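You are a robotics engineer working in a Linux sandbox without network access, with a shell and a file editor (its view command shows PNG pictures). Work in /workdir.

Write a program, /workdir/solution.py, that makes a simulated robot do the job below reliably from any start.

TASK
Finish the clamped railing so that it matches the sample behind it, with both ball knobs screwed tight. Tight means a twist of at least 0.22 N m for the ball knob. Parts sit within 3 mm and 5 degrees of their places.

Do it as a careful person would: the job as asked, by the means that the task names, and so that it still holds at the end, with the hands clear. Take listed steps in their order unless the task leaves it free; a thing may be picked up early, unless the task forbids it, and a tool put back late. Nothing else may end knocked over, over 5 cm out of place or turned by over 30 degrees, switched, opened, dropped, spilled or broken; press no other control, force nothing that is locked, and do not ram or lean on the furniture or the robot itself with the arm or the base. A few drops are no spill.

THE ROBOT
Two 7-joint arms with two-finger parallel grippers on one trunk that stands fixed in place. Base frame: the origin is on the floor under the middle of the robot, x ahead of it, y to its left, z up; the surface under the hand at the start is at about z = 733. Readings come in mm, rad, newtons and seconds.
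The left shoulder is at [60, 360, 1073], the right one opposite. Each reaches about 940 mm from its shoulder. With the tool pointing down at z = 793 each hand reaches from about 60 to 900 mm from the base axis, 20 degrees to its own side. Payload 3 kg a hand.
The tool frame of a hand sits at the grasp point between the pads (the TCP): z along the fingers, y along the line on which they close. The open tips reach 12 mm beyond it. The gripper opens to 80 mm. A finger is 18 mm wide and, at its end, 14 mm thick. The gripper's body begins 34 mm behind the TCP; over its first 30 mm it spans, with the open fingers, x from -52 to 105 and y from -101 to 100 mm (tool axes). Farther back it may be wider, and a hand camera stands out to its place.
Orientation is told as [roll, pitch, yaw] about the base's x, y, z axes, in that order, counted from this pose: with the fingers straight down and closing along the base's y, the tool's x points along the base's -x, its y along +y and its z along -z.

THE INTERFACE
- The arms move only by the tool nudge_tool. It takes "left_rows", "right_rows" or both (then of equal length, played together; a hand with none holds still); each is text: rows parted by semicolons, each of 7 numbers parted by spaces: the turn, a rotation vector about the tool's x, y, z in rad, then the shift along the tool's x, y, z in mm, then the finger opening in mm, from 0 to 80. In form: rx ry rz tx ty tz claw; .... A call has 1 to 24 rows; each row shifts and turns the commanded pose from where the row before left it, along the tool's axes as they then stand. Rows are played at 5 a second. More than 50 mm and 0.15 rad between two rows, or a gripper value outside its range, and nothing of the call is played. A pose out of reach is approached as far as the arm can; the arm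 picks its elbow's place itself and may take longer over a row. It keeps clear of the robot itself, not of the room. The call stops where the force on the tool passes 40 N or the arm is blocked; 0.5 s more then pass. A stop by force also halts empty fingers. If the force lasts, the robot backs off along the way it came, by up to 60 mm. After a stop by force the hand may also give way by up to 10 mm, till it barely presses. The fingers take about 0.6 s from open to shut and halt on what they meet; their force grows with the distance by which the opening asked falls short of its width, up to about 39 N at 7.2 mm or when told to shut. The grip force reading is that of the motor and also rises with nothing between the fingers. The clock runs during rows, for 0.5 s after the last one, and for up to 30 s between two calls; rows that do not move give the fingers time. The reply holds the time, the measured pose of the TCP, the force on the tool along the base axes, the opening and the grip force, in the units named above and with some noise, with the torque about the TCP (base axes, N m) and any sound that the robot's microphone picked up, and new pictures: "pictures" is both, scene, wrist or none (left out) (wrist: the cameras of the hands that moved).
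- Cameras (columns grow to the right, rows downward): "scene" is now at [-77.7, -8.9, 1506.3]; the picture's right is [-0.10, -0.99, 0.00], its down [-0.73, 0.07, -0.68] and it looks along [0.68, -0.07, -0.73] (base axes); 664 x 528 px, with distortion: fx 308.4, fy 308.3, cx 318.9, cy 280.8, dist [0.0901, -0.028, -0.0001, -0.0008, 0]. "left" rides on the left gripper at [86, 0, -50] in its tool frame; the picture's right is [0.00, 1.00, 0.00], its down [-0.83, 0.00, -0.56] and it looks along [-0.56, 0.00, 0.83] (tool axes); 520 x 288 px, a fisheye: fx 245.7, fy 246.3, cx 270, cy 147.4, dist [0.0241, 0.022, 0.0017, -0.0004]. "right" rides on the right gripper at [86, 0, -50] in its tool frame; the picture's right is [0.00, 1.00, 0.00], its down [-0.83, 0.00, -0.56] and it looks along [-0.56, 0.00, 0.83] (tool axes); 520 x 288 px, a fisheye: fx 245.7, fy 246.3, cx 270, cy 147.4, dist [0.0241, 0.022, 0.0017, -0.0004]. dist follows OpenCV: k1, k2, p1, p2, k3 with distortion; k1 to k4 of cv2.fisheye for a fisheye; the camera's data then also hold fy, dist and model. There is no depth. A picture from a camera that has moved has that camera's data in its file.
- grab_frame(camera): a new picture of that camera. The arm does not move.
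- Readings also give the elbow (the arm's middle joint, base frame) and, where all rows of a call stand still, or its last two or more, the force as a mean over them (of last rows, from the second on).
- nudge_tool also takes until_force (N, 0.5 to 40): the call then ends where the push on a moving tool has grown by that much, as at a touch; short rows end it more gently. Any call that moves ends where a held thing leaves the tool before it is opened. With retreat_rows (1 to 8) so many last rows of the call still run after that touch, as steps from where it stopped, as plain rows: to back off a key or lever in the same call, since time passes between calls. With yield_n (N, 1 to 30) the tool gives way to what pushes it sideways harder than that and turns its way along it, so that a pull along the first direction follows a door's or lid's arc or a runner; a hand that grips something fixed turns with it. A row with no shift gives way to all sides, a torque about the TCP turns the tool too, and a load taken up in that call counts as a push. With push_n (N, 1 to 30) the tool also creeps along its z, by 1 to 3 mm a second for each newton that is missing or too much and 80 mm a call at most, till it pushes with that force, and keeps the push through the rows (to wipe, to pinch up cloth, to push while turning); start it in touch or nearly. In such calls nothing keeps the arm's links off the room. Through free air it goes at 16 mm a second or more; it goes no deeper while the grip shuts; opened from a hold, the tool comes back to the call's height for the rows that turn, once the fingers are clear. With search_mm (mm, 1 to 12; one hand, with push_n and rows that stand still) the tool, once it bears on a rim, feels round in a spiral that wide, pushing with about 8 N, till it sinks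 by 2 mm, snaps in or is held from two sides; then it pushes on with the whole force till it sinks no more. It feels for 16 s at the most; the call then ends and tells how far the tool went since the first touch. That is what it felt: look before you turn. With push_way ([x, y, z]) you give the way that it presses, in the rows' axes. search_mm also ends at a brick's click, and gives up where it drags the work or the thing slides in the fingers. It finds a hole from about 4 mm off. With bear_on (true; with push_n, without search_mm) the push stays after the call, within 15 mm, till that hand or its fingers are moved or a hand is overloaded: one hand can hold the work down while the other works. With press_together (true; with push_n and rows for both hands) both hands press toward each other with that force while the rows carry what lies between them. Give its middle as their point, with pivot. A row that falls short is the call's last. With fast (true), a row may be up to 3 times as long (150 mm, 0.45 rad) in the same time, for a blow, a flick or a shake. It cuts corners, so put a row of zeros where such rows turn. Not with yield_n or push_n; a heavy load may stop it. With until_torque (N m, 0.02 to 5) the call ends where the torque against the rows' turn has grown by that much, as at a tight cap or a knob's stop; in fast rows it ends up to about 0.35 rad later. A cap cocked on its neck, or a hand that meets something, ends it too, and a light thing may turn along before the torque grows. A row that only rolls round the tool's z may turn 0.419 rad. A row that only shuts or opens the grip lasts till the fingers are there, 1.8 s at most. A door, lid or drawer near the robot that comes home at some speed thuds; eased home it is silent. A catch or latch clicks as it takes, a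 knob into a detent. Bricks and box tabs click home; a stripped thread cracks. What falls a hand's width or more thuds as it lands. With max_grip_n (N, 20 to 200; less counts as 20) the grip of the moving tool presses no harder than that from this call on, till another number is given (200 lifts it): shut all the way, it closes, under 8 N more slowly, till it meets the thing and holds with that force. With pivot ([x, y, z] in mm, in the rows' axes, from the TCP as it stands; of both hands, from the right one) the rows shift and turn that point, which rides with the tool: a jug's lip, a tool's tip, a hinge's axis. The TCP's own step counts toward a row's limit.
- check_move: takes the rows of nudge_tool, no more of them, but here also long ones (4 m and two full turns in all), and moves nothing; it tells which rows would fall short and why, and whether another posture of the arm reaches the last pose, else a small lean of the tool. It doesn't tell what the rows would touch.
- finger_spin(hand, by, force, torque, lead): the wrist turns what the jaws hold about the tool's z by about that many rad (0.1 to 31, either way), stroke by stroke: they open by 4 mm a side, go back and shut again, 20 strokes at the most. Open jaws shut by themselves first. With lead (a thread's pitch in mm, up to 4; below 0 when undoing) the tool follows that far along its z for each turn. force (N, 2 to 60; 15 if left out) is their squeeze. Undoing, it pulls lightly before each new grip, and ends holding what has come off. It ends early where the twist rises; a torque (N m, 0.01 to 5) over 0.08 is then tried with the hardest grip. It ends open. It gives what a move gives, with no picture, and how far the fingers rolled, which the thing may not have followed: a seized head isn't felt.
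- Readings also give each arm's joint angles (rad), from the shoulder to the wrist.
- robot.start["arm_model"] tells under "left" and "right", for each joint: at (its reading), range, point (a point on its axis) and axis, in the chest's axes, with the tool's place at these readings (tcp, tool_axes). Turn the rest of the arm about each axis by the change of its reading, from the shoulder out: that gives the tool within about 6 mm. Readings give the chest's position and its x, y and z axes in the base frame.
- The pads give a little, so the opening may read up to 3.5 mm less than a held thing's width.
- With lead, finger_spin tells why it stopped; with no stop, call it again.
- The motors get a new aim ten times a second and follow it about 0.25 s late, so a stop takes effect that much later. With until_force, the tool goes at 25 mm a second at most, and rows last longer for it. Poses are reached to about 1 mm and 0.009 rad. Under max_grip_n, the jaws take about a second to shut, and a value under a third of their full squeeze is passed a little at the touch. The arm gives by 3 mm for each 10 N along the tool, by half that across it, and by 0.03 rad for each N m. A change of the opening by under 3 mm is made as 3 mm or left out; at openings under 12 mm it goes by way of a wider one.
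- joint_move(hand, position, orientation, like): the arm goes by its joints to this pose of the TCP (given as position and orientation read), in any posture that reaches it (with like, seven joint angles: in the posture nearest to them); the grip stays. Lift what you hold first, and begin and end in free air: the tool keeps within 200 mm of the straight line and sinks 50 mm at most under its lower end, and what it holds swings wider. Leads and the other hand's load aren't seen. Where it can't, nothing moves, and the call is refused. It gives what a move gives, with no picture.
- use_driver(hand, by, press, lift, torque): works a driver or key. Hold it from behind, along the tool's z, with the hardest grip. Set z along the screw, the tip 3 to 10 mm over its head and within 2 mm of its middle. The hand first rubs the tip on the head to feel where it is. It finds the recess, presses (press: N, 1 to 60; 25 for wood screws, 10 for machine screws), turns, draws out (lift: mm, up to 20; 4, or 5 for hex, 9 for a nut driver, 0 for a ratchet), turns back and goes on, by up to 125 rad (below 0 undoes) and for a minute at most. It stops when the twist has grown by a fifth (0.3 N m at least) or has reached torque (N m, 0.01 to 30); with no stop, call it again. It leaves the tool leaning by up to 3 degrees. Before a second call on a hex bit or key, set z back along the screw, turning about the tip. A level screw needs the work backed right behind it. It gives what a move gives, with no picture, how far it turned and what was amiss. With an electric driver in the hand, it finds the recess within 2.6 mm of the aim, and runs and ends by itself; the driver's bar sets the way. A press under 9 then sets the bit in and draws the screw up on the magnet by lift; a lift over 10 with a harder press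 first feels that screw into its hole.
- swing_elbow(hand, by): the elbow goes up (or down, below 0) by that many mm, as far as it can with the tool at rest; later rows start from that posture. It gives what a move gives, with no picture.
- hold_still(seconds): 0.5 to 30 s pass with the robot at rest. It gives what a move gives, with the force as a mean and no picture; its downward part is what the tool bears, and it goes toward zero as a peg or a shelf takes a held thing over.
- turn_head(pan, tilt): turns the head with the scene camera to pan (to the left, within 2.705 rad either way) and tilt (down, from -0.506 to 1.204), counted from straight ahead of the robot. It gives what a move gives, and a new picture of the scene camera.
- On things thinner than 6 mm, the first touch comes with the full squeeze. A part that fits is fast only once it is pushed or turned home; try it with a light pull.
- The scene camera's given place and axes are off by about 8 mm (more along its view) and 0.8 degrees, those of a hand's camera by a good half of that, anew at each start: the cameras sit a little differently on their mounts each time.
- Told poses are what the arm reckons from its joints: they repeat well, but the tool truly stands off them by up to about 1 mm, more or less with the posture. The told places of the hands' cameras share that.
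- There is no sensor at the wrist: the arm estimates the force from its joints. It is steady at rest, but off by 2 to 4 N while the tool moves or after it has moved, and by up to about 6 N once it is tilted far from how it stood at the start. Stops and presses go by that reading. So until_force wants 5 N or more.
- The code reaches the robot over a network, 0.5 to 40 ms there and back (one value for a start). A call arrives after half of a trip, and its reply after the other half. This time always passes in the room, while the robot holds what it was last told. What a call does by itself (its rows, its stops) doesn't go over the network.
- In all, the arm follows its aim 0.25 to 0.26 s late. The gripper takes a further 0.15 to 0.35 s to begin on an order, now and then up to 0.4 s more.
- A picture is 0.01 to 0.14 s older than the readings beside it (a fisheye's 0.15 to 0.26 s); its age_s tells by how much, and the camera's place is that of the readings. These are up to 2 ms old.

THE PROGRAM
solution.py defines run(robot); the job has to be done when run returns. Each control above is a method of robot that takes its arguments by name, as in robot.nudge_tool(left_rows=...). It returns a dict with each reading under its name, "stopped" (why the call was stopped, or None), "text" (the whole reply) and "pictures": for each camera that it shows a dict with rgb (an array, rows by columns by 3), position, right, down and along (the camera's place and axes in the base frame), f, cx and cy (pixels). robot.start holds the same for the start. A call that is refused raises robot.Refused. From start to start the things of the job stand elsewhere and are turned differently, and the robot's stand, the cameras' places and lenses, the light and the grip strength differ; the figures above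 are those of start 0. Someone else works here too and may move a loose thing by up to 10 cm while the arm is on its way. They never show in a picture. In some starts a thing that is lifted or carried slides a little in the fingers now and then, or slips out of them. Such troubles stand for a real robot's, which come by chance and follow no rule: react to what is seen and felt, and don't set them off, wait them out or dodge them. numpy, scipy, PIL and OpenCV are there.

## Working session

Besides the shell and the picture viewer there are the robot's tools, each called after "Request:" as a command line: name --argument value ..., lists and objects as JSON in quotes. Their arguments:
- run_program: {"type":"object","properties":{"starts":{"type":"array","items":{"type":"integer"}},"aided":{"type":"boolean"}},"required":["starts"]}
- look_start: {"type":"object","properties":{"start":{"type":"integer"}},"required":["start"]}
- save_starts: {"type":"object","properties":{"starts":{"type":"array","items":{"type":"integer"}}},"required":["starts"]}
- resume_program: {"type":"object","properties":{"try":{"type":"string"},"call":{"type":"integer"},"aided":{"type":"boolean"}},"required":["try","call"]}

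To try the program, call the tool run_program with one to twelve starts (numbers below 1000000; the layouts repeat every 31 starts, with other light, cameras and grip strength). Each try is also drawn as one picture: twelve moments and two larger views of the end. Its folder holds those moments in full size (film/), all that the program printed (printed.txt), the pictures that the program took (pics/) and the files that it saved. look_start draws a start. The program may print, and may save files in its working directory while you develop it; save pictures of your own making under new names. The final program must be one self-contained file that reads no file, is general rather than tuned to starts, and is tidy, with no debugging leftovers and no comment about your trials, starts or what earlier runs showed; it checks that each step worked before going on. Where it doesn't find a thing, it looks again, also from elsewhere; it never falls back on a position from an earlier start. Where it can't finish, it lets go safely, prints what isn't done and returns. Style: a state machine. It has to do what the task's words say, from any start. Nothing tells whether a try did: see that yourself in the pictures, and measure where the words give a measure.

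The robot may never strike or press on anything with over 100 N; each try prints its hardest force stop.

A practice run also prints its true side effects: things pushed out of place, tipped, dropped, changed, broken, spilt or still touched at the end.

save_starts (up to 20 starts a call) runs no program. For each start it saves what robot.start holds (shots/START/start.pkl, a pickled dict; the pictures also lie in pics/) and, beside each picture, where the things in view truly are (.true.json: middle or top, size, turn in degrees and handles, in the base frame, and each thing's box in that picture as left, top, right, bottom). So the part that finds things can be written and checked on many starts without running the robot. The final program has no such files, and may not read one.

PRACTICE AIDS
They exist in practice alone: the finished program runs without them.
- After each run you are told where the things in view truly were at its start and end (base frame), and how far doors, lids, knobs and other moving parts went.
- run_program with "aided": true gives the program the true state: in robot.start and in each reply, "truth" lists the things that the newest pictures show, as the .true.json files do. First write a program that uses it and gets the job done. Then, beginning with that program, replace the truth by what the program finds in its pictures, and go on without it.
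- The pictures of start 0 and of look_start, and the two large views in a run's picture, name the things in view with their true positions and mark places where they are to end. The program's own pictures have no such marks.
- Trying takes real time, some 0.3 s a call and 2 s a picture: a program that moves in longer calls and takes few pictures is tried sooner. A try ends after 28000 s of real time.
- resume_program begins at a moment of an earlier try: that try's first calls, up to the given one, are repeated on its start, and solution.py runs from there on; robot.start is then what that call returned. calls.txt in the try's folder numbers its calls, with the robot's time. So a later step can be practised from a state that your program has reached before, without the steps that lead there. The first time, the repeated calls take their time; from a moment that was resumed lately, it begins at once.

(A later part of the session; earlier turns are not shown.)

```bash
cd /workdir/dev/src; cat 06*
```

```text
# ---------------------------------------------------------------- ways to grip a part

@dataclass(eq=False)
class Grip:
    """The tool's pose in a part's axes, the width between the pads, and how much this grip is liked."""
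    tool: np.ndarray
    width: float
    merit: float
    pitch: float
    along: float
    skew: float = 0.0


def skewing(along, skew):
    """A turn of a lying part about the upright through a place on its axis."""
    return pose(along * UP, turn([skew, 0, 0])) @ pose(-along * UP)


def clear_of_body(shape, tool):
    points = carried(inverse(tool), shape.edges[:, 0])
    return not ((points > HAND_BODY[:, :1] - 3) & (points < HAND_BODY[:, 1:] + 3)).all(-1).any()


def grips_on(shape, choices, back=2.0, turns=(0, 180), skews=(0,), to_shape=np.eye(4)):
    """Grips at places along a part's axis, pitched toward its foot, that keep the hand off the part."""
    grips = []
    for (along, degrees, merit), spin, skew in itertools.product(choices, np.radians(turns), np.radians(skews)):
        pitch = np.radians(degrees)
        square = pose(along * UP, turn([0, -np.pi / 2 - pitch, 0]) @ yawed(np.pi + spin)) @ pose(-back * UP)
        tool = to_shape @ skewing(along, skew) @ square
        if clear_of_body(shape, tool):
            points = carried(inverse(tool), shape.edges[:, 0])
            width = 2 * np.abs(points[(np.abs(points[:, 0]) < 10.5) & (points[:, 2] < 12), 1]).max()
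            grips.append(Grip(tool, width, merit - back / 15 - abs(skew), pitch, along, skew))
    return grips


def baluster_grips(shape, places):
    """The usual grips on a baluster; for where it lies hemmed in, shallow ones and skew ones that turn it as they shut."""
    crosswise = [(along, degrees, merit - abs(degrees) / 100) for along, merit in places for degrees in range(-30, 31, 15)]
    usual = grips_on(shape, crosswise + [(71, 45, 0), (-71, -45, -0.5), (71, 60, 0), (71, 75, 0), (71, 90, 0.2)])
    steep = [choice for choice in crosswise if abs(choice[1]) < 20]
    return usual, grips_on(shape, crosswise, 6.0), grips_on(shape, steep, 5.0, skews=(-32, -20, 20, 32))


GRIPS, SPARE_GRIPS, SKEW_GRIPS = {}, {}, {}
GRIPS[VASE], SPARE_GRIPS[VASE], SKEW_GRIPS[VASE] = baluster_grips(VASE, [(-31, 0.3), (0, 0), (36, 0), (71, -0.3), (-71, -0.3)])
GRIPS[BOBBIN], SPARE_GRIPS[BOBBIN], SKEW_GRIPS[BOBBIN] = baluster_grips(BOBBIN, [(0, 0.3), (42, 0), (71, -0.3)])
RIGHTING_GRIPS = grips_on(KNOB, [(0, 65, 0.3)], turns=[0]) + grips_on(KNOB, [(0, 35, 0.3)], turns=[180])
GRIPS[KNOB] = grips_on(KNOB, [(0, degrees, degrees / 180) for degrees in (50, 75, 90)]) + RIGHTING_GRIPS
SPARE_GRIPS[KNOB] = (grips_on(KNOB, [(0, degrees, -1) for degrees in (-15, 10, 30)], turns=(0, 25, -25, 180, 155, 205))
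                     + grips_on(KNOB, [(-4, 0, -1.5)], turns=(90, 270)))
GRIPS[RAIL] = grips_on(RAIL, [(along, degrees, -abs(along) / 60 - abs(degrees) / 40)
                              for along in range(-60, 61, 20) for degrees in (0, -10, 10, -20, 20, -30, 30)],
                       to_shape=pose(rotation=np.array([[0, 0, 1], [0, -1, 0], [1, 0, 0]])))
SAME_POSES = {BOBBIN: [pose(), pose(rotation=turn([np.pi, 0, 0]))], RAIL: [pose(), pose(rotation=yawed(np.pi))]}
GAPS = (2.5, 4, 7, 12)


@dataclass(eq=False)
class Press(Grip):
    """Shut fingertips set on a lying baluster: how far it can roll under them, and whether they can drag it."""
    track: float = 0.0
    drags: bool = False


def presses_on(shape, places):
    """The farther the fingers lean, the squarer they have to stand to the baluster; a neck gives them most hold."""
    down, presses = pose(rotation=turn([0, -np.pi / 2, 0])), []
    for (along, radius), (yaw, pitch) in itertools.product(places, grid(np.arange(24) * np.pi / 12, np.arange(-3, 4) / 4)):
        neck, askew, across = radius < 10, abs(np.sin(2 * yaw)), abs(np.cos(yaw))
        if abs(pitch) < (0.8 if askew < 0.1 and neck else 0.6 if askew < 0.6 else 0.3):
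            tip = pose([radius, 0, along], turn([yaw, 0, 0]) @ turn([0, pitch, 0])) @ down
            tool = tip @ pose([9 * np.sign(np.round(tip[0, 0], 3)), 0, -12])
            track = 6.5 + 10 * across if pitch else 10 + 6 * across
            presses.append(Press(tool, 0, neck / 2 - abs(pitch) * (1 + askew), pitch, along, 0, track, neck or across < 0.3))
    return [press for press in presses if clear_of_body(shape, press.tool)]


PRESSES = {VASE: presses_on(VASE, [(-31, 17), (37, 7.5)]), BOBBIN: presses_on(BOBBIN, [(0, 14), (42, 8), (-42, 8)])}


def fitting_grips(seat):
    """The grips with which a part can be put into its seat."""
    grips, up = GRIPS[seat.shape], seat.local[2, 2]
    if seat.shape is KNOB:
        return [g for g in grips if g.pitch > 1.5]
    return grips if seat.shape is RAIL else [g for g in grips if up * g.along > 60 and up * g.pitch > 0.5]


def upright(at):
    return np.abs(at[..., 2, 2]) > 0.8


def rolls(part):
    return part.shape in PRESSES and not upright(part.pose)


def spun_level(at):
    """A round part's pose, spun about its axis till its x axis points as far up as it can."""
    return at @ pose(rotation=yawed(np.arctan2(at[..., 2, 1], at[..., 2, 0])))


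def spins(shape, at, coarse=False):
    """The turns about its axis by which a grip on a part can be shifted."""
    if not shape.round:
        degrees = [0]
    elif upright(at).all():
        degrees = np.arange(0, 360, 45 if coarse else 10)
    else:
        degrees = [0] if coarse else np.arange(-30, 31, 6)
    return pose(rotation=yawed(np.radians(degrees)))


def off_table(tools):
    """Draws tools back along their fingers, by a few mm at most, till the tips clear the table."""
    tips = carried(tools, grid([-9, 9], [-30, 30], [12]))[..., 2].min(-1)
    back = np.clip((TABLE + 3.5 - tips) / np.maximum(-tools[..., 2, 2], 0.3), 0, 6)
    return shifted(tools, -back[..., None] * tools[..., :3, 2])


def way_out(tools):
    """The steepest way up in the plane of the pads."""
    return unit(UP - tools[..., :3, 1] * tools[..., 2, 1, None])


def footprint(shape, poses):
    """A part's points, brought down to where anything that stands beside it is met."""
    return carried(poses, shape.cloud) * [1, 1, 0] + (TABLE + 12) * UP


@dataclass
class Hold:
    """A hand at a grip on a part."""
    hand: str
    grip: Grip
    part_pose: np.ndarray
    tool: np.ndarray
    opening: float
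    score: float


GOOD, FAIR = 1.0, 0.5


def best_score(holds):
    return max((hold.score for hold in holds), default=-np.inf)


class Planner:
    """Finds holds on parts, and free spots on the table from which a part can be fitted."""

    def __init__(self, arms):
        self.arms, self.failed = arms, []

    @staticmethod
    def ease(tools, width, terrain):
        """How far hands may be off before they touch anything, and the opening that allows most."""
        ease, opening = np.zeros(len(tools)), np.zeros(len(tools))
        left = np.flatnonzero((tools[:, 2, 2] < -0.45) & (terrain.room(carried(tools, finger_cloud(width + 5))) > 0))
        body = carried(tools[left], BODY_CLOUD)
        body_room = np.minimum(terrain.room(body), 2 * (body[..., 2].min(1, initial=np.inf) - TABLE - 2))
        for gap in np.minimum(GAPS, (80 - width) / 2):
            fingers = terrain.room(carried(tools[left], finger_cloud(width + 2 * gap)))
            room = np.minimum(np.minimum(fingers, body_room), gap)
            better = room > ease[left]
            ease[left[better]], opening[left[better]] = room[better], width + 2 * gap
        return ease, opening

    def rate(self, hand, tools, ease, terrain, lift):
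        """Scores for tool poses that the arm reaches, also lift mm higher; minus infinity for the others."""
        arm, scores = self.arms[hand], np.full(len(tools), -np.inf)
        left = np.flatnonzero((ease > 0) & (np.linalg.norm(place(tools) - arm.shoulder, axis=1) < 1000))
        if len(left):
            joints, slack = arm.solve(tools[left])
            above, miss = arm.approach(joints, shifted(tools[left], lift * UP), 4)
            slack = np.where(miss < 1, np.minimum(slack, arm.slack(above)), -1)
            room = terrain.link_room(arm.links(joints)) - LINK_GAP
            good = (slack > 0.04) & (room > 2)
            merit = (np.log(ease[left]) + 0.7 * np.log(np.clip(slack, 0.01, 0.4) / 0.4) + 0.5 * np.log(np.clip(room, 1, 25) / 25)
                     - np.abs(tools[left, 2, 1]) - 0.1 * np.abs(joints[:, [2, 4, 6]]).sum(1))
            scores[left[good]] = merit[good]
        for failed in self.failed:
            scores -= 0.8 * (np.abs((tools - failed) * [50, 50, 50, 1]).max((1, 2)) < 20)
        return scores

    def holds(self, shape, at, terrain, grips=None, hands=HANDS, each=1):
        """The best hold or holds of each hand with each grip on a part at a pose, best first."""
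        starts = at @ np.array(SAME_POSES.get(shape, [pose()]))
        starts = spun_level(starts) if shape.round else starts
        grips = GRIPS[shape] if grips is None else grips
        poses = (starts[:, None] @ spins(shape, at)).reshape(-1, 4, 4)
        tools = off_table(poses @ np.array([grip.tool for grip in grips])[:, None])
        ease, opening = np.swapaxes([self.ease(t, grip.width, terrain) for t, grip in zip(tools, grips)], 0, 1)
        holds = []
        for hand in hands:
            scores = self.rate(hand, tools.reshape(-1, 4, 4), ease.ravel(), terrain, 35).reshape(ease.shape)
            holds += [Hold(hand, grip, poses[k], tools[g, k], opening[g, k], scores[g, k] + grip.merit)
                      for g, grip in enumerate(grips) for k in np.argsort(-scores[g])[:each] if scores[g, k] > -np.inf]
        return sorted(holds, key=lambda hold: -hold.score)

    def best_at(self, hold, shape, spots, terrain):
        """The best score of a hold's hand and grip on a part at each of some spots."""
        turns = spins(shape, spots, coarse=True)
        tools = off_table(spots[:, None] @ turns @ hold.grip.tool).reshape(-1, 4, 4)
        ease = self.ease(tools, hold.grip.width, terrain)[0]
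        return self.rate(hold.hand, tools, ease * (ease >= 4), terrain, 35).reshape(len(spots), -1).max(1)

    def picks(self, part, terrain):
        """The holds on a loose part; the spare ones too where the usual ones are poor."""
        holds = self.holds(part.shape, part.pose, terrain)
        if best_score(holds) < GOOD and part.shape in SPARE_GRIPS and not upright(part.pose):
            holds += self.holds(part.shape, part.pose, terrain, SPARE_GRIPS[part.shape])
        return sorted(holds, key=lambda hold: -hold.score)

    def all_picks(self, part, terrain):
        """The picks on a loose part; where they are poor, also skew ones with room for the part to turn square."""
        holds = self.picks(part, terrain)
        if best_score(holds) <= FAIR and rolls(part):
            holds += [hold for hold in self.holds(part.shape, part.pose, terrain, SKEW_GRIPS[part.shape])
                      if terrain.room(footprint(part.shape, hold.part_pose @ skewing(hold.grip.along, hold.grip.skew)))]
        return sorted(holds, key=lambda hold: -hold.score)

    @staticmethod
    def free_spots(shape, lying, frame, terrain):
        """Resting poses on the table before the frame, with room round the part; and that room."""
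        yaws = range(0, 360, 30) if lying else [0] if shape is KNOB else [-30, -15, 0, 15, 30, 150, 165, 180, 195, 210]
        x, y, yaw = grid(np.arange(-400, 401, 40), np.arange(80, 340, 30), np.radians(yaws)).T
        spots = frame @ shifted(resting(shape, x, y, yaw, lying), -place(frame)[2] * UP)
        clouds = footprint(shape, spots)
        room = terrain.room(clouds)
        local = carried(inverse(frame), clouds)
        free = (room >= 20) & (np.abs(local[..., 0]).max(1) < 470) & (local[..., 1].max(1) < 350)
        return spots[free], room[free]

    def stations(self, part, lying, holds, fits, frame, terrain):
        """Pairs of a hold and a spot to put the part with it, best where one of the fits takes it up again."""
        spots, room = self.free_spots(part.shape, lying, frame, terrain)
        if not len(spots):
            return []
        later = np.max([self.best_at(fit, part.shape, spots, terrain) + fit.score for fit in fits] + [0 * room - 20], axis=0)
        later += np.log(room) - np.linalg.norm(place(spots) - place(part.pose), axis=1) / 600
        options, useful = [], []
        for hold in (hold for hold in holds if useful.count(hold.hand) < 4):
            near = np.linalg.norm(place(spots)[:, :2] - self.arms[hold.hand].shoulder[:2], axis=1) < 800
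            best = np.argsort(np.where(near, -later, np.inf))[:200]
            scores = self.best_at(hold, part.shape, spots[best], terrain) + later[best] + 3 * hold.score
            options += [(scores[k], hold, spots[best[k]]) for k in np.argsort(-scores)[:12] if scores[k] > -np.inf]
            useful += [hold.hand] * bool(scores.max() > -np.inf)
        return [option[1:] for option in sorted(options, key=lambda option: -option[0])]

    def way_stations(self, part, holds, fits, frame, terrain):
        """Stations for a part; a toppled knob that no hold stands up is laid where another does."""
        found = self.stations(part, part.shape in PRESSES, holds, fits, frame, terrain)
        if found or part.shape is not KNOB:
            return found
        righting = [Hold(hand, grip, part.pose, grip.tool, 80, 0) for hand in HANDS for grip in RIGHTING_GRIPS]
        return self.stations(part, True, holds, righting, frame, terrain)


class Shoving:
    """Plans how fingertips that press on a lying baluster bring it to a better place.

    The baluster slides lengthwise with them, and rolls crosswise by half of their way.
    Its places are cells, counted in steps along and across it.
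    """
    CELL, SPAN, COSTS = np.array([[12], [6]]), np.array([26, 14]), np.array([0.04, 0.09])

    def __init__(self, planner, part, terrain):
        self.planner, self.part, self.terrain, self.grips = planner, part, terrain, PRESSES[part.shape]
        self.tools = spun_level(part.pose) @ np.array([grip.tool for grip in self.grips])
        across = unit(np.cross(part.pose[:3, 2], UP))
        self.ways = self.CELL * np.array([np.cross(UP, across), across])
        self.tracks, self.drags = np.array([(press.track, press.drags) for press in self.grips]).T
        self.jam, self.presses = functools.cache(self.jam), functools.cache(self.presses)

    def moved(self, cell):
        return shifted(self.part.pose, cell @ self.ways)

    def jam(self, cell):
        """How many of the baluster's points would be close to other things."""
        return (self.terrain.room(footprint(self.part.shape, self.moved(cell))[:, None]) < 2.5).sum()

    def presses(self, cell):
        """The score of each hand with each press when the fingertips are at a cell."""
        tools = shifted(self.tools, cell @ self.ways)
        ease = np.minimum(self.terrain.room(carried(tools, hand_cloud(0))), 12)
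        scores = np.array([self.planner.rate(hand, tools, ease * (ease > 1), self.terrain, 35) for hand in HANDS])
        return scores + [grip.merit for grip in self.grips]

    def along(self, path):
        """The fingertips' cells as the baluster goes through some cells in one stroke, and the presses' scores."""
        rolled = path[:, 1] - (path[:, 1].max() + path[:, 1].min()) / 2
        cells = path + rolled[:, None] * [0, 1]
        scores = np.min([self.presses(tuple(cell)) for cell in cells], axis=0)
        able = (self.tracks >= np.ptp(rolled) * self.CELL[1]) & (self.drags >= min(np.ptp(path[:, 0]), 1))
        return cells, np.where(able, scores, -np.inf)

    def paths(self, least):
        """Chains of cells to where the best pick scores over least, the most worthwhile first."""
        queue, done = [(0.0, True, ((0, 0),))], set()
        while queue:
            cost, going_on, path = heapq.heappop(queue)
            cell = path[-1]
            if not going_on:
                yield np.array(path)
            elif cell not in done:
                done.add(cell)
                score = best_score(self.planner.picks(Thing(self.part.shape, self.moved(cell)), self.terrain))
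                if score > least and any(cell):
                    heapq.heappush(queue, (cost + 2 * max(GOOD + 0.5 - score, 0), False, path))
                for step in itertools.product((-1, 0, 1), repeat=2):
                    beside = (cell[0] + step[0], cell[1] + step[1])
                    if beside not in done and (np.abs(beside) <= self.SPAN).all() and self.jam(beside) <= self.jam(cell):
                        press = self.along(np.array([cell, beside]))[1].max()
                        if press > -np.inf:
                            toil = np.abs(step) @ self.COSTS * (1 + max(GOOD - press, 0) / 2)
                            heapq.heappush(queue, (cost + toil, True, path + (beside,)))

    def strokes(self, path):
        """Holds that go along all of a path, each with the fingers' way from there and the baluster's shift."""
        cells, scores = self.along(path)
        way = cells @ self.ways
        for h, k in zip(*np.unravel_index(np.argsort(-scores, axis=None)[:10], scores.shape)):
            if scores[h, k] > -np.inf:
                hold = Hold(HANDS[h], self.grips[k], self.part.pose, shifted(self.tools[k], way[0]), 0, scores[h, k])
                yield hold, way[1:] - way[0], path[-1] @ self.ways

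    def first_strokes(self, least):
        """The strokes with which a way to a better place can begin, the best ways and the longest strokes first."""
        tried = set()
        for path in itertools.islice(self.paths(least), 12):
            for count in range(min(len(path), 9), 1, -1):
                if path[:count].tobytes() not in tried:
                    tried.add(path[:count].tobytes())
                    yield from self.strokes(path[:count])
```

```bash
cd /workdir/dev/src; cat 07* 08* 
```

```text
# ---------------------------------------------------------------- the robot

FREE_PACE, LOADED_PACE, SLOW_PACE = (40, 0.13), (28, 0.1), (10, 0.05)


class Rig:
    """Keeps the readings and the commanded poses, and turns paths into rows."""

    def __init__(self, robot):
        self.robot, self.readings = robot, dict(robot.start)
        chest = pose(self.readings["chest position"], np.array(self.readings["chest axes"]).T)
        self.arms = {hand: Arm(self.readings["arm_model"][hand], chest) for hand in HANDS}
        self.cameras = {name: Camera(np.repeat([5, 0.009] if name in HANDS else [10, 0.015], 3))
                        for name in HANDS + ("scene",)}
        self.aims = {hand: self.tool(hand) for hand in HANDS}
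        self.openings = {hand: min(self.width(hand), 80) for hand in HANDS}
        pictures = self.readings["pictures"]
        self.mounts = {hand: inverse(self.tool(hand)) @ told_pose(pictures[hand]) for hand in HANDS}
        for name, picture in pictures.items():
            self.view(name, picture)

    def call(self, control, **arguments):
        try:
            reply = getattr(self.robot, control)(**arguments)
        except self.robot.Refused as refusal:
            raise Setback(f"{control} was refused: {refusal}") from None
        self.readings.update(reply)
        return reply

    def tool(self, hand):
        rotation = Rotation.from_euler("xyz", self.readings[f"{hand}_orientation"]).as_matrix()
        return pose(self.readings[f"{hand}_position"], rotation @ TOOL_DOWN)

    def joints(self, hand):
        return np.array(self.readings[f"{hand}_joint angles"], float)

    def width(self, hand):
        return self.readings[f"{hand}_gripper_width"]

    def force(self, hand):
        return np.array(self.readings[f"{hand}_contact_force"], float)

    def other_arm(self, hand):
        """Points along the arm and across the hand that is not this one."""
        other = other_hand(hand)
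        across = carried(self.tool(other), np.array([[0, -60, -60], [0, 60, -60], [60, 0, -40]]))
        return np.concatenate([self.arms[other].links(self.joints(other)[None])[0], across])

    def view(self, name, picture):
        boxes = [hand_boxes(self.tool(hand), self.width(hand)) for hand in HANDS]
        for hand in set(HANDS) - {name}:
            arm = self.arms[hand]
            links = arm.links(self.joints(hand)[None])[0]
            links = np.concatenate([links, np.linspace(arm.shoulder, links[0], 4)[:-1]])
            boxes += [(pose(links), np.full((len(links), 3), 65.0)),
                      (self.tool(hand)[None] @ pose([70, 0, -60]), np.array([[40.0, 18, 28]]))]
        told = self.tool(name) @ self.mounts[name] if name in HANDS else told_pose(picture)
        return View(picture, told, self.cameras[name], joined(*boxes))

    def look(self, name):
        return self.view(name, self.call("grab_frame", camera=name)["pictures"][name])

    def settle_aim(self, hand, aim):
        """The commanded pose cannot be far from the measured one; after a stop it is not known otherwise."""
        tool = self.tool(hand)
        gap = inverse(tool) @ aim
        shift, spin = place(gap), turn_vector(axes(gap))
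        believed = np.linalg.norm(shift) < 2.5 and np.linalg.norm(spin) < 0.02
        self.aims[hand] = tool @ pose(np.clip(shift, -0.8, 0.8), turn(np.clip(spin, -0.005, 0.005))) if believed else tool

    def play(self, hand, path, opening=None, **options):
        """Leads the tool through some poses and lets it come to rest; gives why it stopped, if it did."""
        if opening is not None:
            self.openings[hand] = float(np.clip(opening, 0, 80))
        path = list(path)
        path += [path[-1] if path else self.aims[hand]] * 2
        while path:
            part, path = path[:24], path[24:]
            steps = inverse(np.array([self.aims[hand]] + part[:-1])) @ np.array(part)
            rows = "; ".join(" ".join(f"{x:.5f}" for x in (*spin, *shift, self.openings[hand]))
                             for spin, shift in zip(turn_vector(axes(steps)), place(steps)))
            stopped = self.call("nudge_tool", **{f"{hand}_rows": rows}, **options)["stopped"]
            self.settle_aim(hand, self.tool(hand) if stopped else part[-1])
            if stopped:
                return stopped
        return None

    def glide(self, hand, goal, pace=SLOW_PACE, **options):
        """A straight move; gives why it stopped, if it did."""
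        start = self.aims[hand]
        shift, spin = place(goal) - place(start), turn_vector(axes(goal) @ axes(start).T)
        count = int(np.ceil(max(np.linalg.norm(shift) / pace[0], np.linalg.norm(spin) / pace[1], 1)))
        shares = np.arange(1, count + 1)[:, None] / count
        return self.play(hand, pose(place(start) + shares * shift, turn(shares * spin) @ axes(start)), **options)

    def grip(self, hand, *openings):
        """Moves only the fingers, through these openings."""
        self.openings[hand] = float(np.clip(openings[-1], 0, 80))
        rows = "; ".join(f"0 0 0 0 0 0 {opening:.1f}" for opening in np.clip(openings + openings[-1:] * 3, 0, 80))
        self.call("nudge_tool", **{f"{hand}_rows": rows})

    def holding(self, hand):
        return self.openings[hand] == 0 and self.width(hand) > 7

    def miss(self, hand, goal):
        """How far the tool is from a pose, with 0.01 rad counted as 1 mm."""
        gap = inverse(goal) @ self.tool(hand)
        return max(np.linalg.norm(place(gap)), 100 * np.linalg.norm(turn_vector(axes(gap))))

    def route(self, hand, goal, terrain, load=None, opening=None):
        cloud = hand_cloud(self.width(hand))
        if opening is not None:
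            cloud = np.concatenate([cloud, finger_cloud(opening)])
        if load is not None:
            cloud = np.concatenate([cloud, load])
        return find_route(self.arms[hand], self.joints(hand), self.aims[hand], goal, cloud, terrain,
                          self.other_arm(hand), FREE_PACE if load is None else LOADED_PACE)

    def reaches(self, hand, stops, terrain, load=None, opening=None):
        """Whether there is a route to the first of some poses, and the arm can go straight on through the others."""
        path, arm = self.route(hand, stops[0], terrain, load, opening), self.arms[hand]
        if path is None:
            return False
        last_stretch = arm.poses(steps_along(arm.course(np.array(stops)), *SLOW_PACE))
        if not terrain.room(carried(last_stretch, BODY_CLOUD)).all():
            return False
        postures = arm.follow(self.joints(hand), np.concatenate([path, last_stretch]))
        return postures is not None and (terrain.link_room(arm.links(postures)) > LINK_GAP).all()

    def travel(self, hand, goal, terrain, load=None, opening=None):
        """Takes the hand, and the points of its load, to a pose through free air; False if there is no way."""
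        path = self.route(hand, goal, terrain, load, opening)
        if path is None:
            return False
        stopped = self.play(hand, path, opening)
        if not stopped and 2 < self.miss(hand, goal) < 40:
            stopped = self.glide(hand, goal)
        if stopped or self.miss(hand, goal) > 4:
            raise Setback(f"the {hand} hand did not get there: {stopped or 'it fell short'}")
        return True

    def rest_pose(self, hand):
        arm = self.arms[hand]
        side = np.sign(arm.shoulder[1])
        return arm.poses(np.array([arm.shoulder[0] + 330, arm.shoulder[1] + side * 230, 1140, 0, 0, side * 0.3]))

    def park(self, hand, terrain):
        """Takes a hand to its side of the table, and the arm to an easy posture."""
        rest, arm = self.rest_pose(hand), self.arms[hand]
        easy = arm.solve(rest[None])[0][0]
        if self.miss(hand, rest) > 5 and not self.travel(hand, rest, terrain, opening=80):
            high = arm.course(self.aims[hand])
            high[:3] = arm.drawn_in(high, 1180)[:3]
            self.glide(hand, shifted(self.aims[hand], 60 * UP), until_force=15)
            self.glide(hand, arm.poses(high), LOADED_PACE)
        if np.abs(self.joints(hand) - easy).max() > 0.25 and place(self.tool(hand))[2] > 1100:
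            angles = Rotation.from_matrix(axes(rest) @ TOOL_DOWN).as_euler("xyz")
            self.call("joint_move", hand=hand, position=place(rest).tolist(), orientation=angles.tolist(), like=easy.tolist())
            self.settle_aim(hand, rest)
        if self.miss(hand, rest) > 30:
            raise Setback(f"the {hand} hand did not get back to its side")

    def viewpoints(self, hand, points, distance, terrain, boxes, merit):
        """Tool poses from which a hand's camera sees some points, best first; merit(cameras) adds to their scores."""
        arm, target = self.arms[hand], points.mean(0)
        leans = [(0, 0)] + [size * yawed(a)[:2, 0] for size in (0.3, 0.6) for a in np.arange(6) * np.pi / 3]
        course = np.array([[0, 0, 0, *lean, yaw] for lean in leans for yaw in np.arange(12) * np.pi / 6])
        rotations = axes(arm.poses(course))
        sight = rotations @ unit(np.array([-0.46, 0, 0.89]))
        ranges = distance * np.array([1, 1.25, 1.55, 1.9])[:, None, None]
        tools = pose(target - ranges * sight - rotations @ place(HAND_CAMERA), rotations).reshape(-1, 4, 4)
        tools = tools[(place(tools)[:, 0] > 300) & (terrain.room(carried(tools, hand_cloud(80)[::2])) >= 20)
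                      & (place(tools)[:, 2] > TABLE + 90)]
        if len(tools):
            joints, slack = arm.solve(tools)
            links = arm.links(joints)
            tools = tools[(slack > 0.15) & (terrain.link_room(links) > 25) & clear_of_arm(links, tools, self.other_arm(hand))]
        if not len(tools):
            return tools
        cameras = tools @ HAND_CAMERA
        x, y, z = np.moveaxis(carried(inverse(cameras), points), -1, 0)
        seen = (np.abs(np.arctan2(x, np.hypot(y, z))) < 0.85) & (np.abs(np.arctan2(y, z) + 0.08) < 0.43)
        seen &= ~hidden(place(cameras)[:, None], points, boxes)
        score = 4 * seen.mean(1) - 1.5 * np.log(np.linalg.norm(place(cameras) - target, axis=1) / distance)
        score -= 0.5 * angle_between(tools[:, :3, 2], -UP)
        score -= np.linalg.norm((arm.course(tools) - arm.course(self.aims[hand])) * [1, 1, 1, 200, 200, 150], axis=1) / 900
        return tools[np.argsort(-score - merit(cameras))]

    def look_at(self, hand, points, distance, terrain, boxes, merit):
        """A picture of some points by a hand's camera, or None if the hand finds no place for it."""
        for tool in self.viewpoints(hand, points, distance, terrain, boxes, merit)[:6]:
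            if self.travel(hand, tool, terrain, opening=80):
                return self.look(hand)
        return None
# ---------------------------------------------------------------- what is known of the table

def guard(low, high, at=pose()):
    """A block of space to keep out of."""
    return Thing(Shape("guard", [block(low, high, "other", 100)]), at)


class Scene:
    """Finds and keeps the poses of the frame, the fixed things round it and the parts."""

    def __init__(self, rig):
        self.rig, self.frame, self.surveyed = rig, None, False
        self.fixtures, self.loose, self.seats = [], [], []

    def fitted(self):
        return [seat.part for seat in self.seats if seat.part]

    def things(self, but=None):
        return [thing for thing in self.fixtures + self.loose + self.fitted() if thing is not but]

    def missing(self):
        """The shapes of the parts that are neither fitted nor known to lie somewhere."""
        shapes = [seat.shape for seat in self.seats if not seat.part]
        for part in self.loose:
            shapes.remove(part.shape)
        return shapes

    def open_seats(self):
        """The empty seats whose turn it is."""
        empty = [seat for seat in self.seats if not seat.part]
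        return [seat for seat in empty if seat.stage == empty[0].stage]

    def guards(self):
        """Wherever something may stand that has not been found yet."""
        if self.frame is None:
            return [guard((350, -800, TABLE), (1150, 800, TABLE + 320))]
        zones = [((-450, -400, -36), (450, -120, 290)), ((-700, -120, -36), (700, 400, 30)),
                 ((-700, -120, -36), (-250, 400, 160)), ((250, -120, -36), (700, 400, 160))]
        return [guard(*zone, self.frame) for zone in zones if not self.surveyed]

    def terrain(self, but=None, extra=()):
        return Terrain(self.things(but) + self.guards() + list(extra))

    def park(self):
        terrain = self.terrain()
        for hand in HANDS:
            self.rig.park(hand, terrain)

    def locate(self):
        """Finds the frame with the head's camera, turning the head if it has to."""
        pan, tilt = self.rig.readings["head pan, tilt"]
        for turn_by in (0, -0.3, 0.3, -0.6, 0.6):
            if turn_by:
                self.rig.call("turn_head", pan=pan + turn_by, tilt=tilt)
            view = self.rig.look("scene")
            self.frame = find_frame(view)
            if self.frame is not None:
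                self.fixtures = [Thing(FRAME, self.frame)]
                return
        raise Setback("the frame is not in sight")

    def tour(self, hand, targets, varied=False):
        """Pictures of sets of points, given in the frame's axes, each from some distance."""
        terrain, boxes, views = self.terrain(), solids(self.things()), []

        def novelty(cameras):
            target = points.mean(0)
            apart = [angle_between(place(cameras) - target, view.eye - target)
                     + 0.5 * np.linalg.norm(turn_vector(axes(cameras) @ axes(view.pose).T), axis=1) for view in views]
            return 2 * np.minimum(np.min(apart, axis=0), 1.3) if varied and views else 0

        for local, distance in targets:
            points = carried(self.frame, local)
            view = self.rig.look_at(hand, points, distance, terrain, boxes, novelty)
            views += [view] if view else []
        return views

    def side_view(self, hand, thing, boxes, axis):
        """A picture of a thing against a plain background, and along an axis if that can be had."""
        others, cloud = self.things(thing), thing.shape.cloud
        points = carried(thing.pose, cloud[::max(1, len(cloud) // 30)])
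        alike = solids(others, thing.shape.colours[-1])

        def clarity(cameras):
            plain = ~backed(place(cameras)[:, None], points, alike, 3)
            return 3 * plain.mean(1) + 2 * np.abs(unit(place(cameras) - place(thing.pose)) @ axis)

        return self.rig.look_at(hand, points, 260, self.terrain(thing, [thing]), joined(solids(others), boxes), clarity)

    def table_views(self, close_ups=False, distance=330):
        """Pictures of the whole table by all cameras; with close_ups, also of the frame's holes from several sides."""
        holes = grid(SLOT_X, [0], [2])
        whole = np.concatenate([holes, grid([-POST_X, POST_X], [0], [STUD_TOP])])
        zones = [((0, 100, 200, 300), (-48, -90, -160)), ((250, 370, 490), (-120, 20, 160)), ((0, 120, 240), (50, 150, 280))]
        views = [self.rig.look("scene")]
        for hand, side in zip(HANDS, (1, -1)):
            if close_ups:
                views += self.tour(hand, [(whole, 330), (holes, 200), (holes, 280), (holes, 240)], varied=True)
            views += self.tour(hand, [(grid(side * np.array(xs), ys, [-20]), distance) for xs, ys in zones])
            self.rig.park(hand, self.terrain())
        return views

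    def calibrate(self, views):
        """Fits the frame and the mounts of the cameras to each other."""
        fit = fit_shape(FRAME, self.frame, views, [], level_prior(TABLE + FRAME_FOOT, give=0.5),
                        (30, 22, 16, 12, 8, 6, 4, 2.5, 2), list(self.rig.cameras.values()))
        if fit.support < 0.55:
            for camera in self.rig.cameras.values():
                camera.adjust(np.zeros(6))
            raise Setback("the cameras do not agree on where the frame is")
        self.frame = self.fixtures[0].pose = fit.pose

    def read_pattern(self, views):
        """Finds the sample and learns from it which baluster goes where."""
        sample = find_sample(views, self.frame)
        if sample is None:
            raise Setback("the sample is not in sight")
        boxes = solids(self.fixtures)
        pattern = read_sample(views, sample, boxes)
        for hand in HANDS:
            if pattern is None:
                points = carried(inverse(self.frame) @ sample, grid(SLOT_X, [0], [30, 120]))
                views = views + self.tour(hand, [(points, 300), (points, 380)], varied=True)
                self.rig.park(hand, self.terrain())
                pattern = read_sample(views, sample, boxes)
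        if pattern is None:
            raise Setback("the sample's balusters cannot be made out")
        self.seats = railing_seats(pattern)
        self.fixtures += [Thing(SAMPLE, sample)] + [Thing(s.shape, sample @ s.local) for s in self.seats if s.stage == 0]

    def take_stock(self, views):
        """Forgets the loose parts and finds them anew, with the racks that are not known yet."""
        for seat in self.seats:
            if seat.part and self.gone(seat.part, views):
                seat.part, seat.tight = None, False
        self.loose = []
        racks = [shape for shape in (LONG_RACK, SHORT_RACK) if all(thing.shape is not shape for thing in self.fixtures)]
        for thing in find_parts(views, self.frame, self.things(), self.missing() + racks):
            (self.fixtures if thing.shape in racks else self.loose).append(thing)
        self.surveyed = self.surveyed or not self.missing()

    def gone(self, thing, views):
        """Whether views that have a thing's place in sight do not show it there."""
        found = [find_edges(view, thing.shape, thing.pose, self.things(thing), 4) for view in views]
        shown = sum((edges.weights > 0.3).sum() for edges in found)
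        due = sum(((edges.weights > 0.3) | edges.due).sum() for edges in found)
        return due > 0.3 * len(outline(thing.shape, np.array([300.0, 0, 300]))[0]) and shown < 0.35 * due

    def refit(self, part, views, reaches=(8, 5, 3, 2), swing=0.03):
        """Corrects a loose part's pose by new views; False if they do not show it about there."""
        def prior(at):
            spin = turn_vector(axes(aligning(part.shape, part.pose, at)))
            return np.append(spin / [0.01, 0.01, swing], (at[2, 3] - part.pose[2, 3]) / 0.7)

        fit = fit_shape(part.shape, part.pose, views, self.things(part), prior, reaches)
        if trusted(fit) and fit.error < 3:
            part.pose = fit.pose
        return trusted(fit)

    def anchor(self, views, held=None):
        """Takes out what each view is off by, so that it shows the frame where the frame is."""
        others = self.things(self.fixtures[0]) + [held] * bool(held)
        for view in views:
            fit = fit_shape(FRAME, self.frame, [view], others, near_prior(self.frame, 1.0, 0.002), (5, 3, 2))
            if trusted(fit):
                view.told = self.frame @ inverse(fit.pose) @ view.told
        return views
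```

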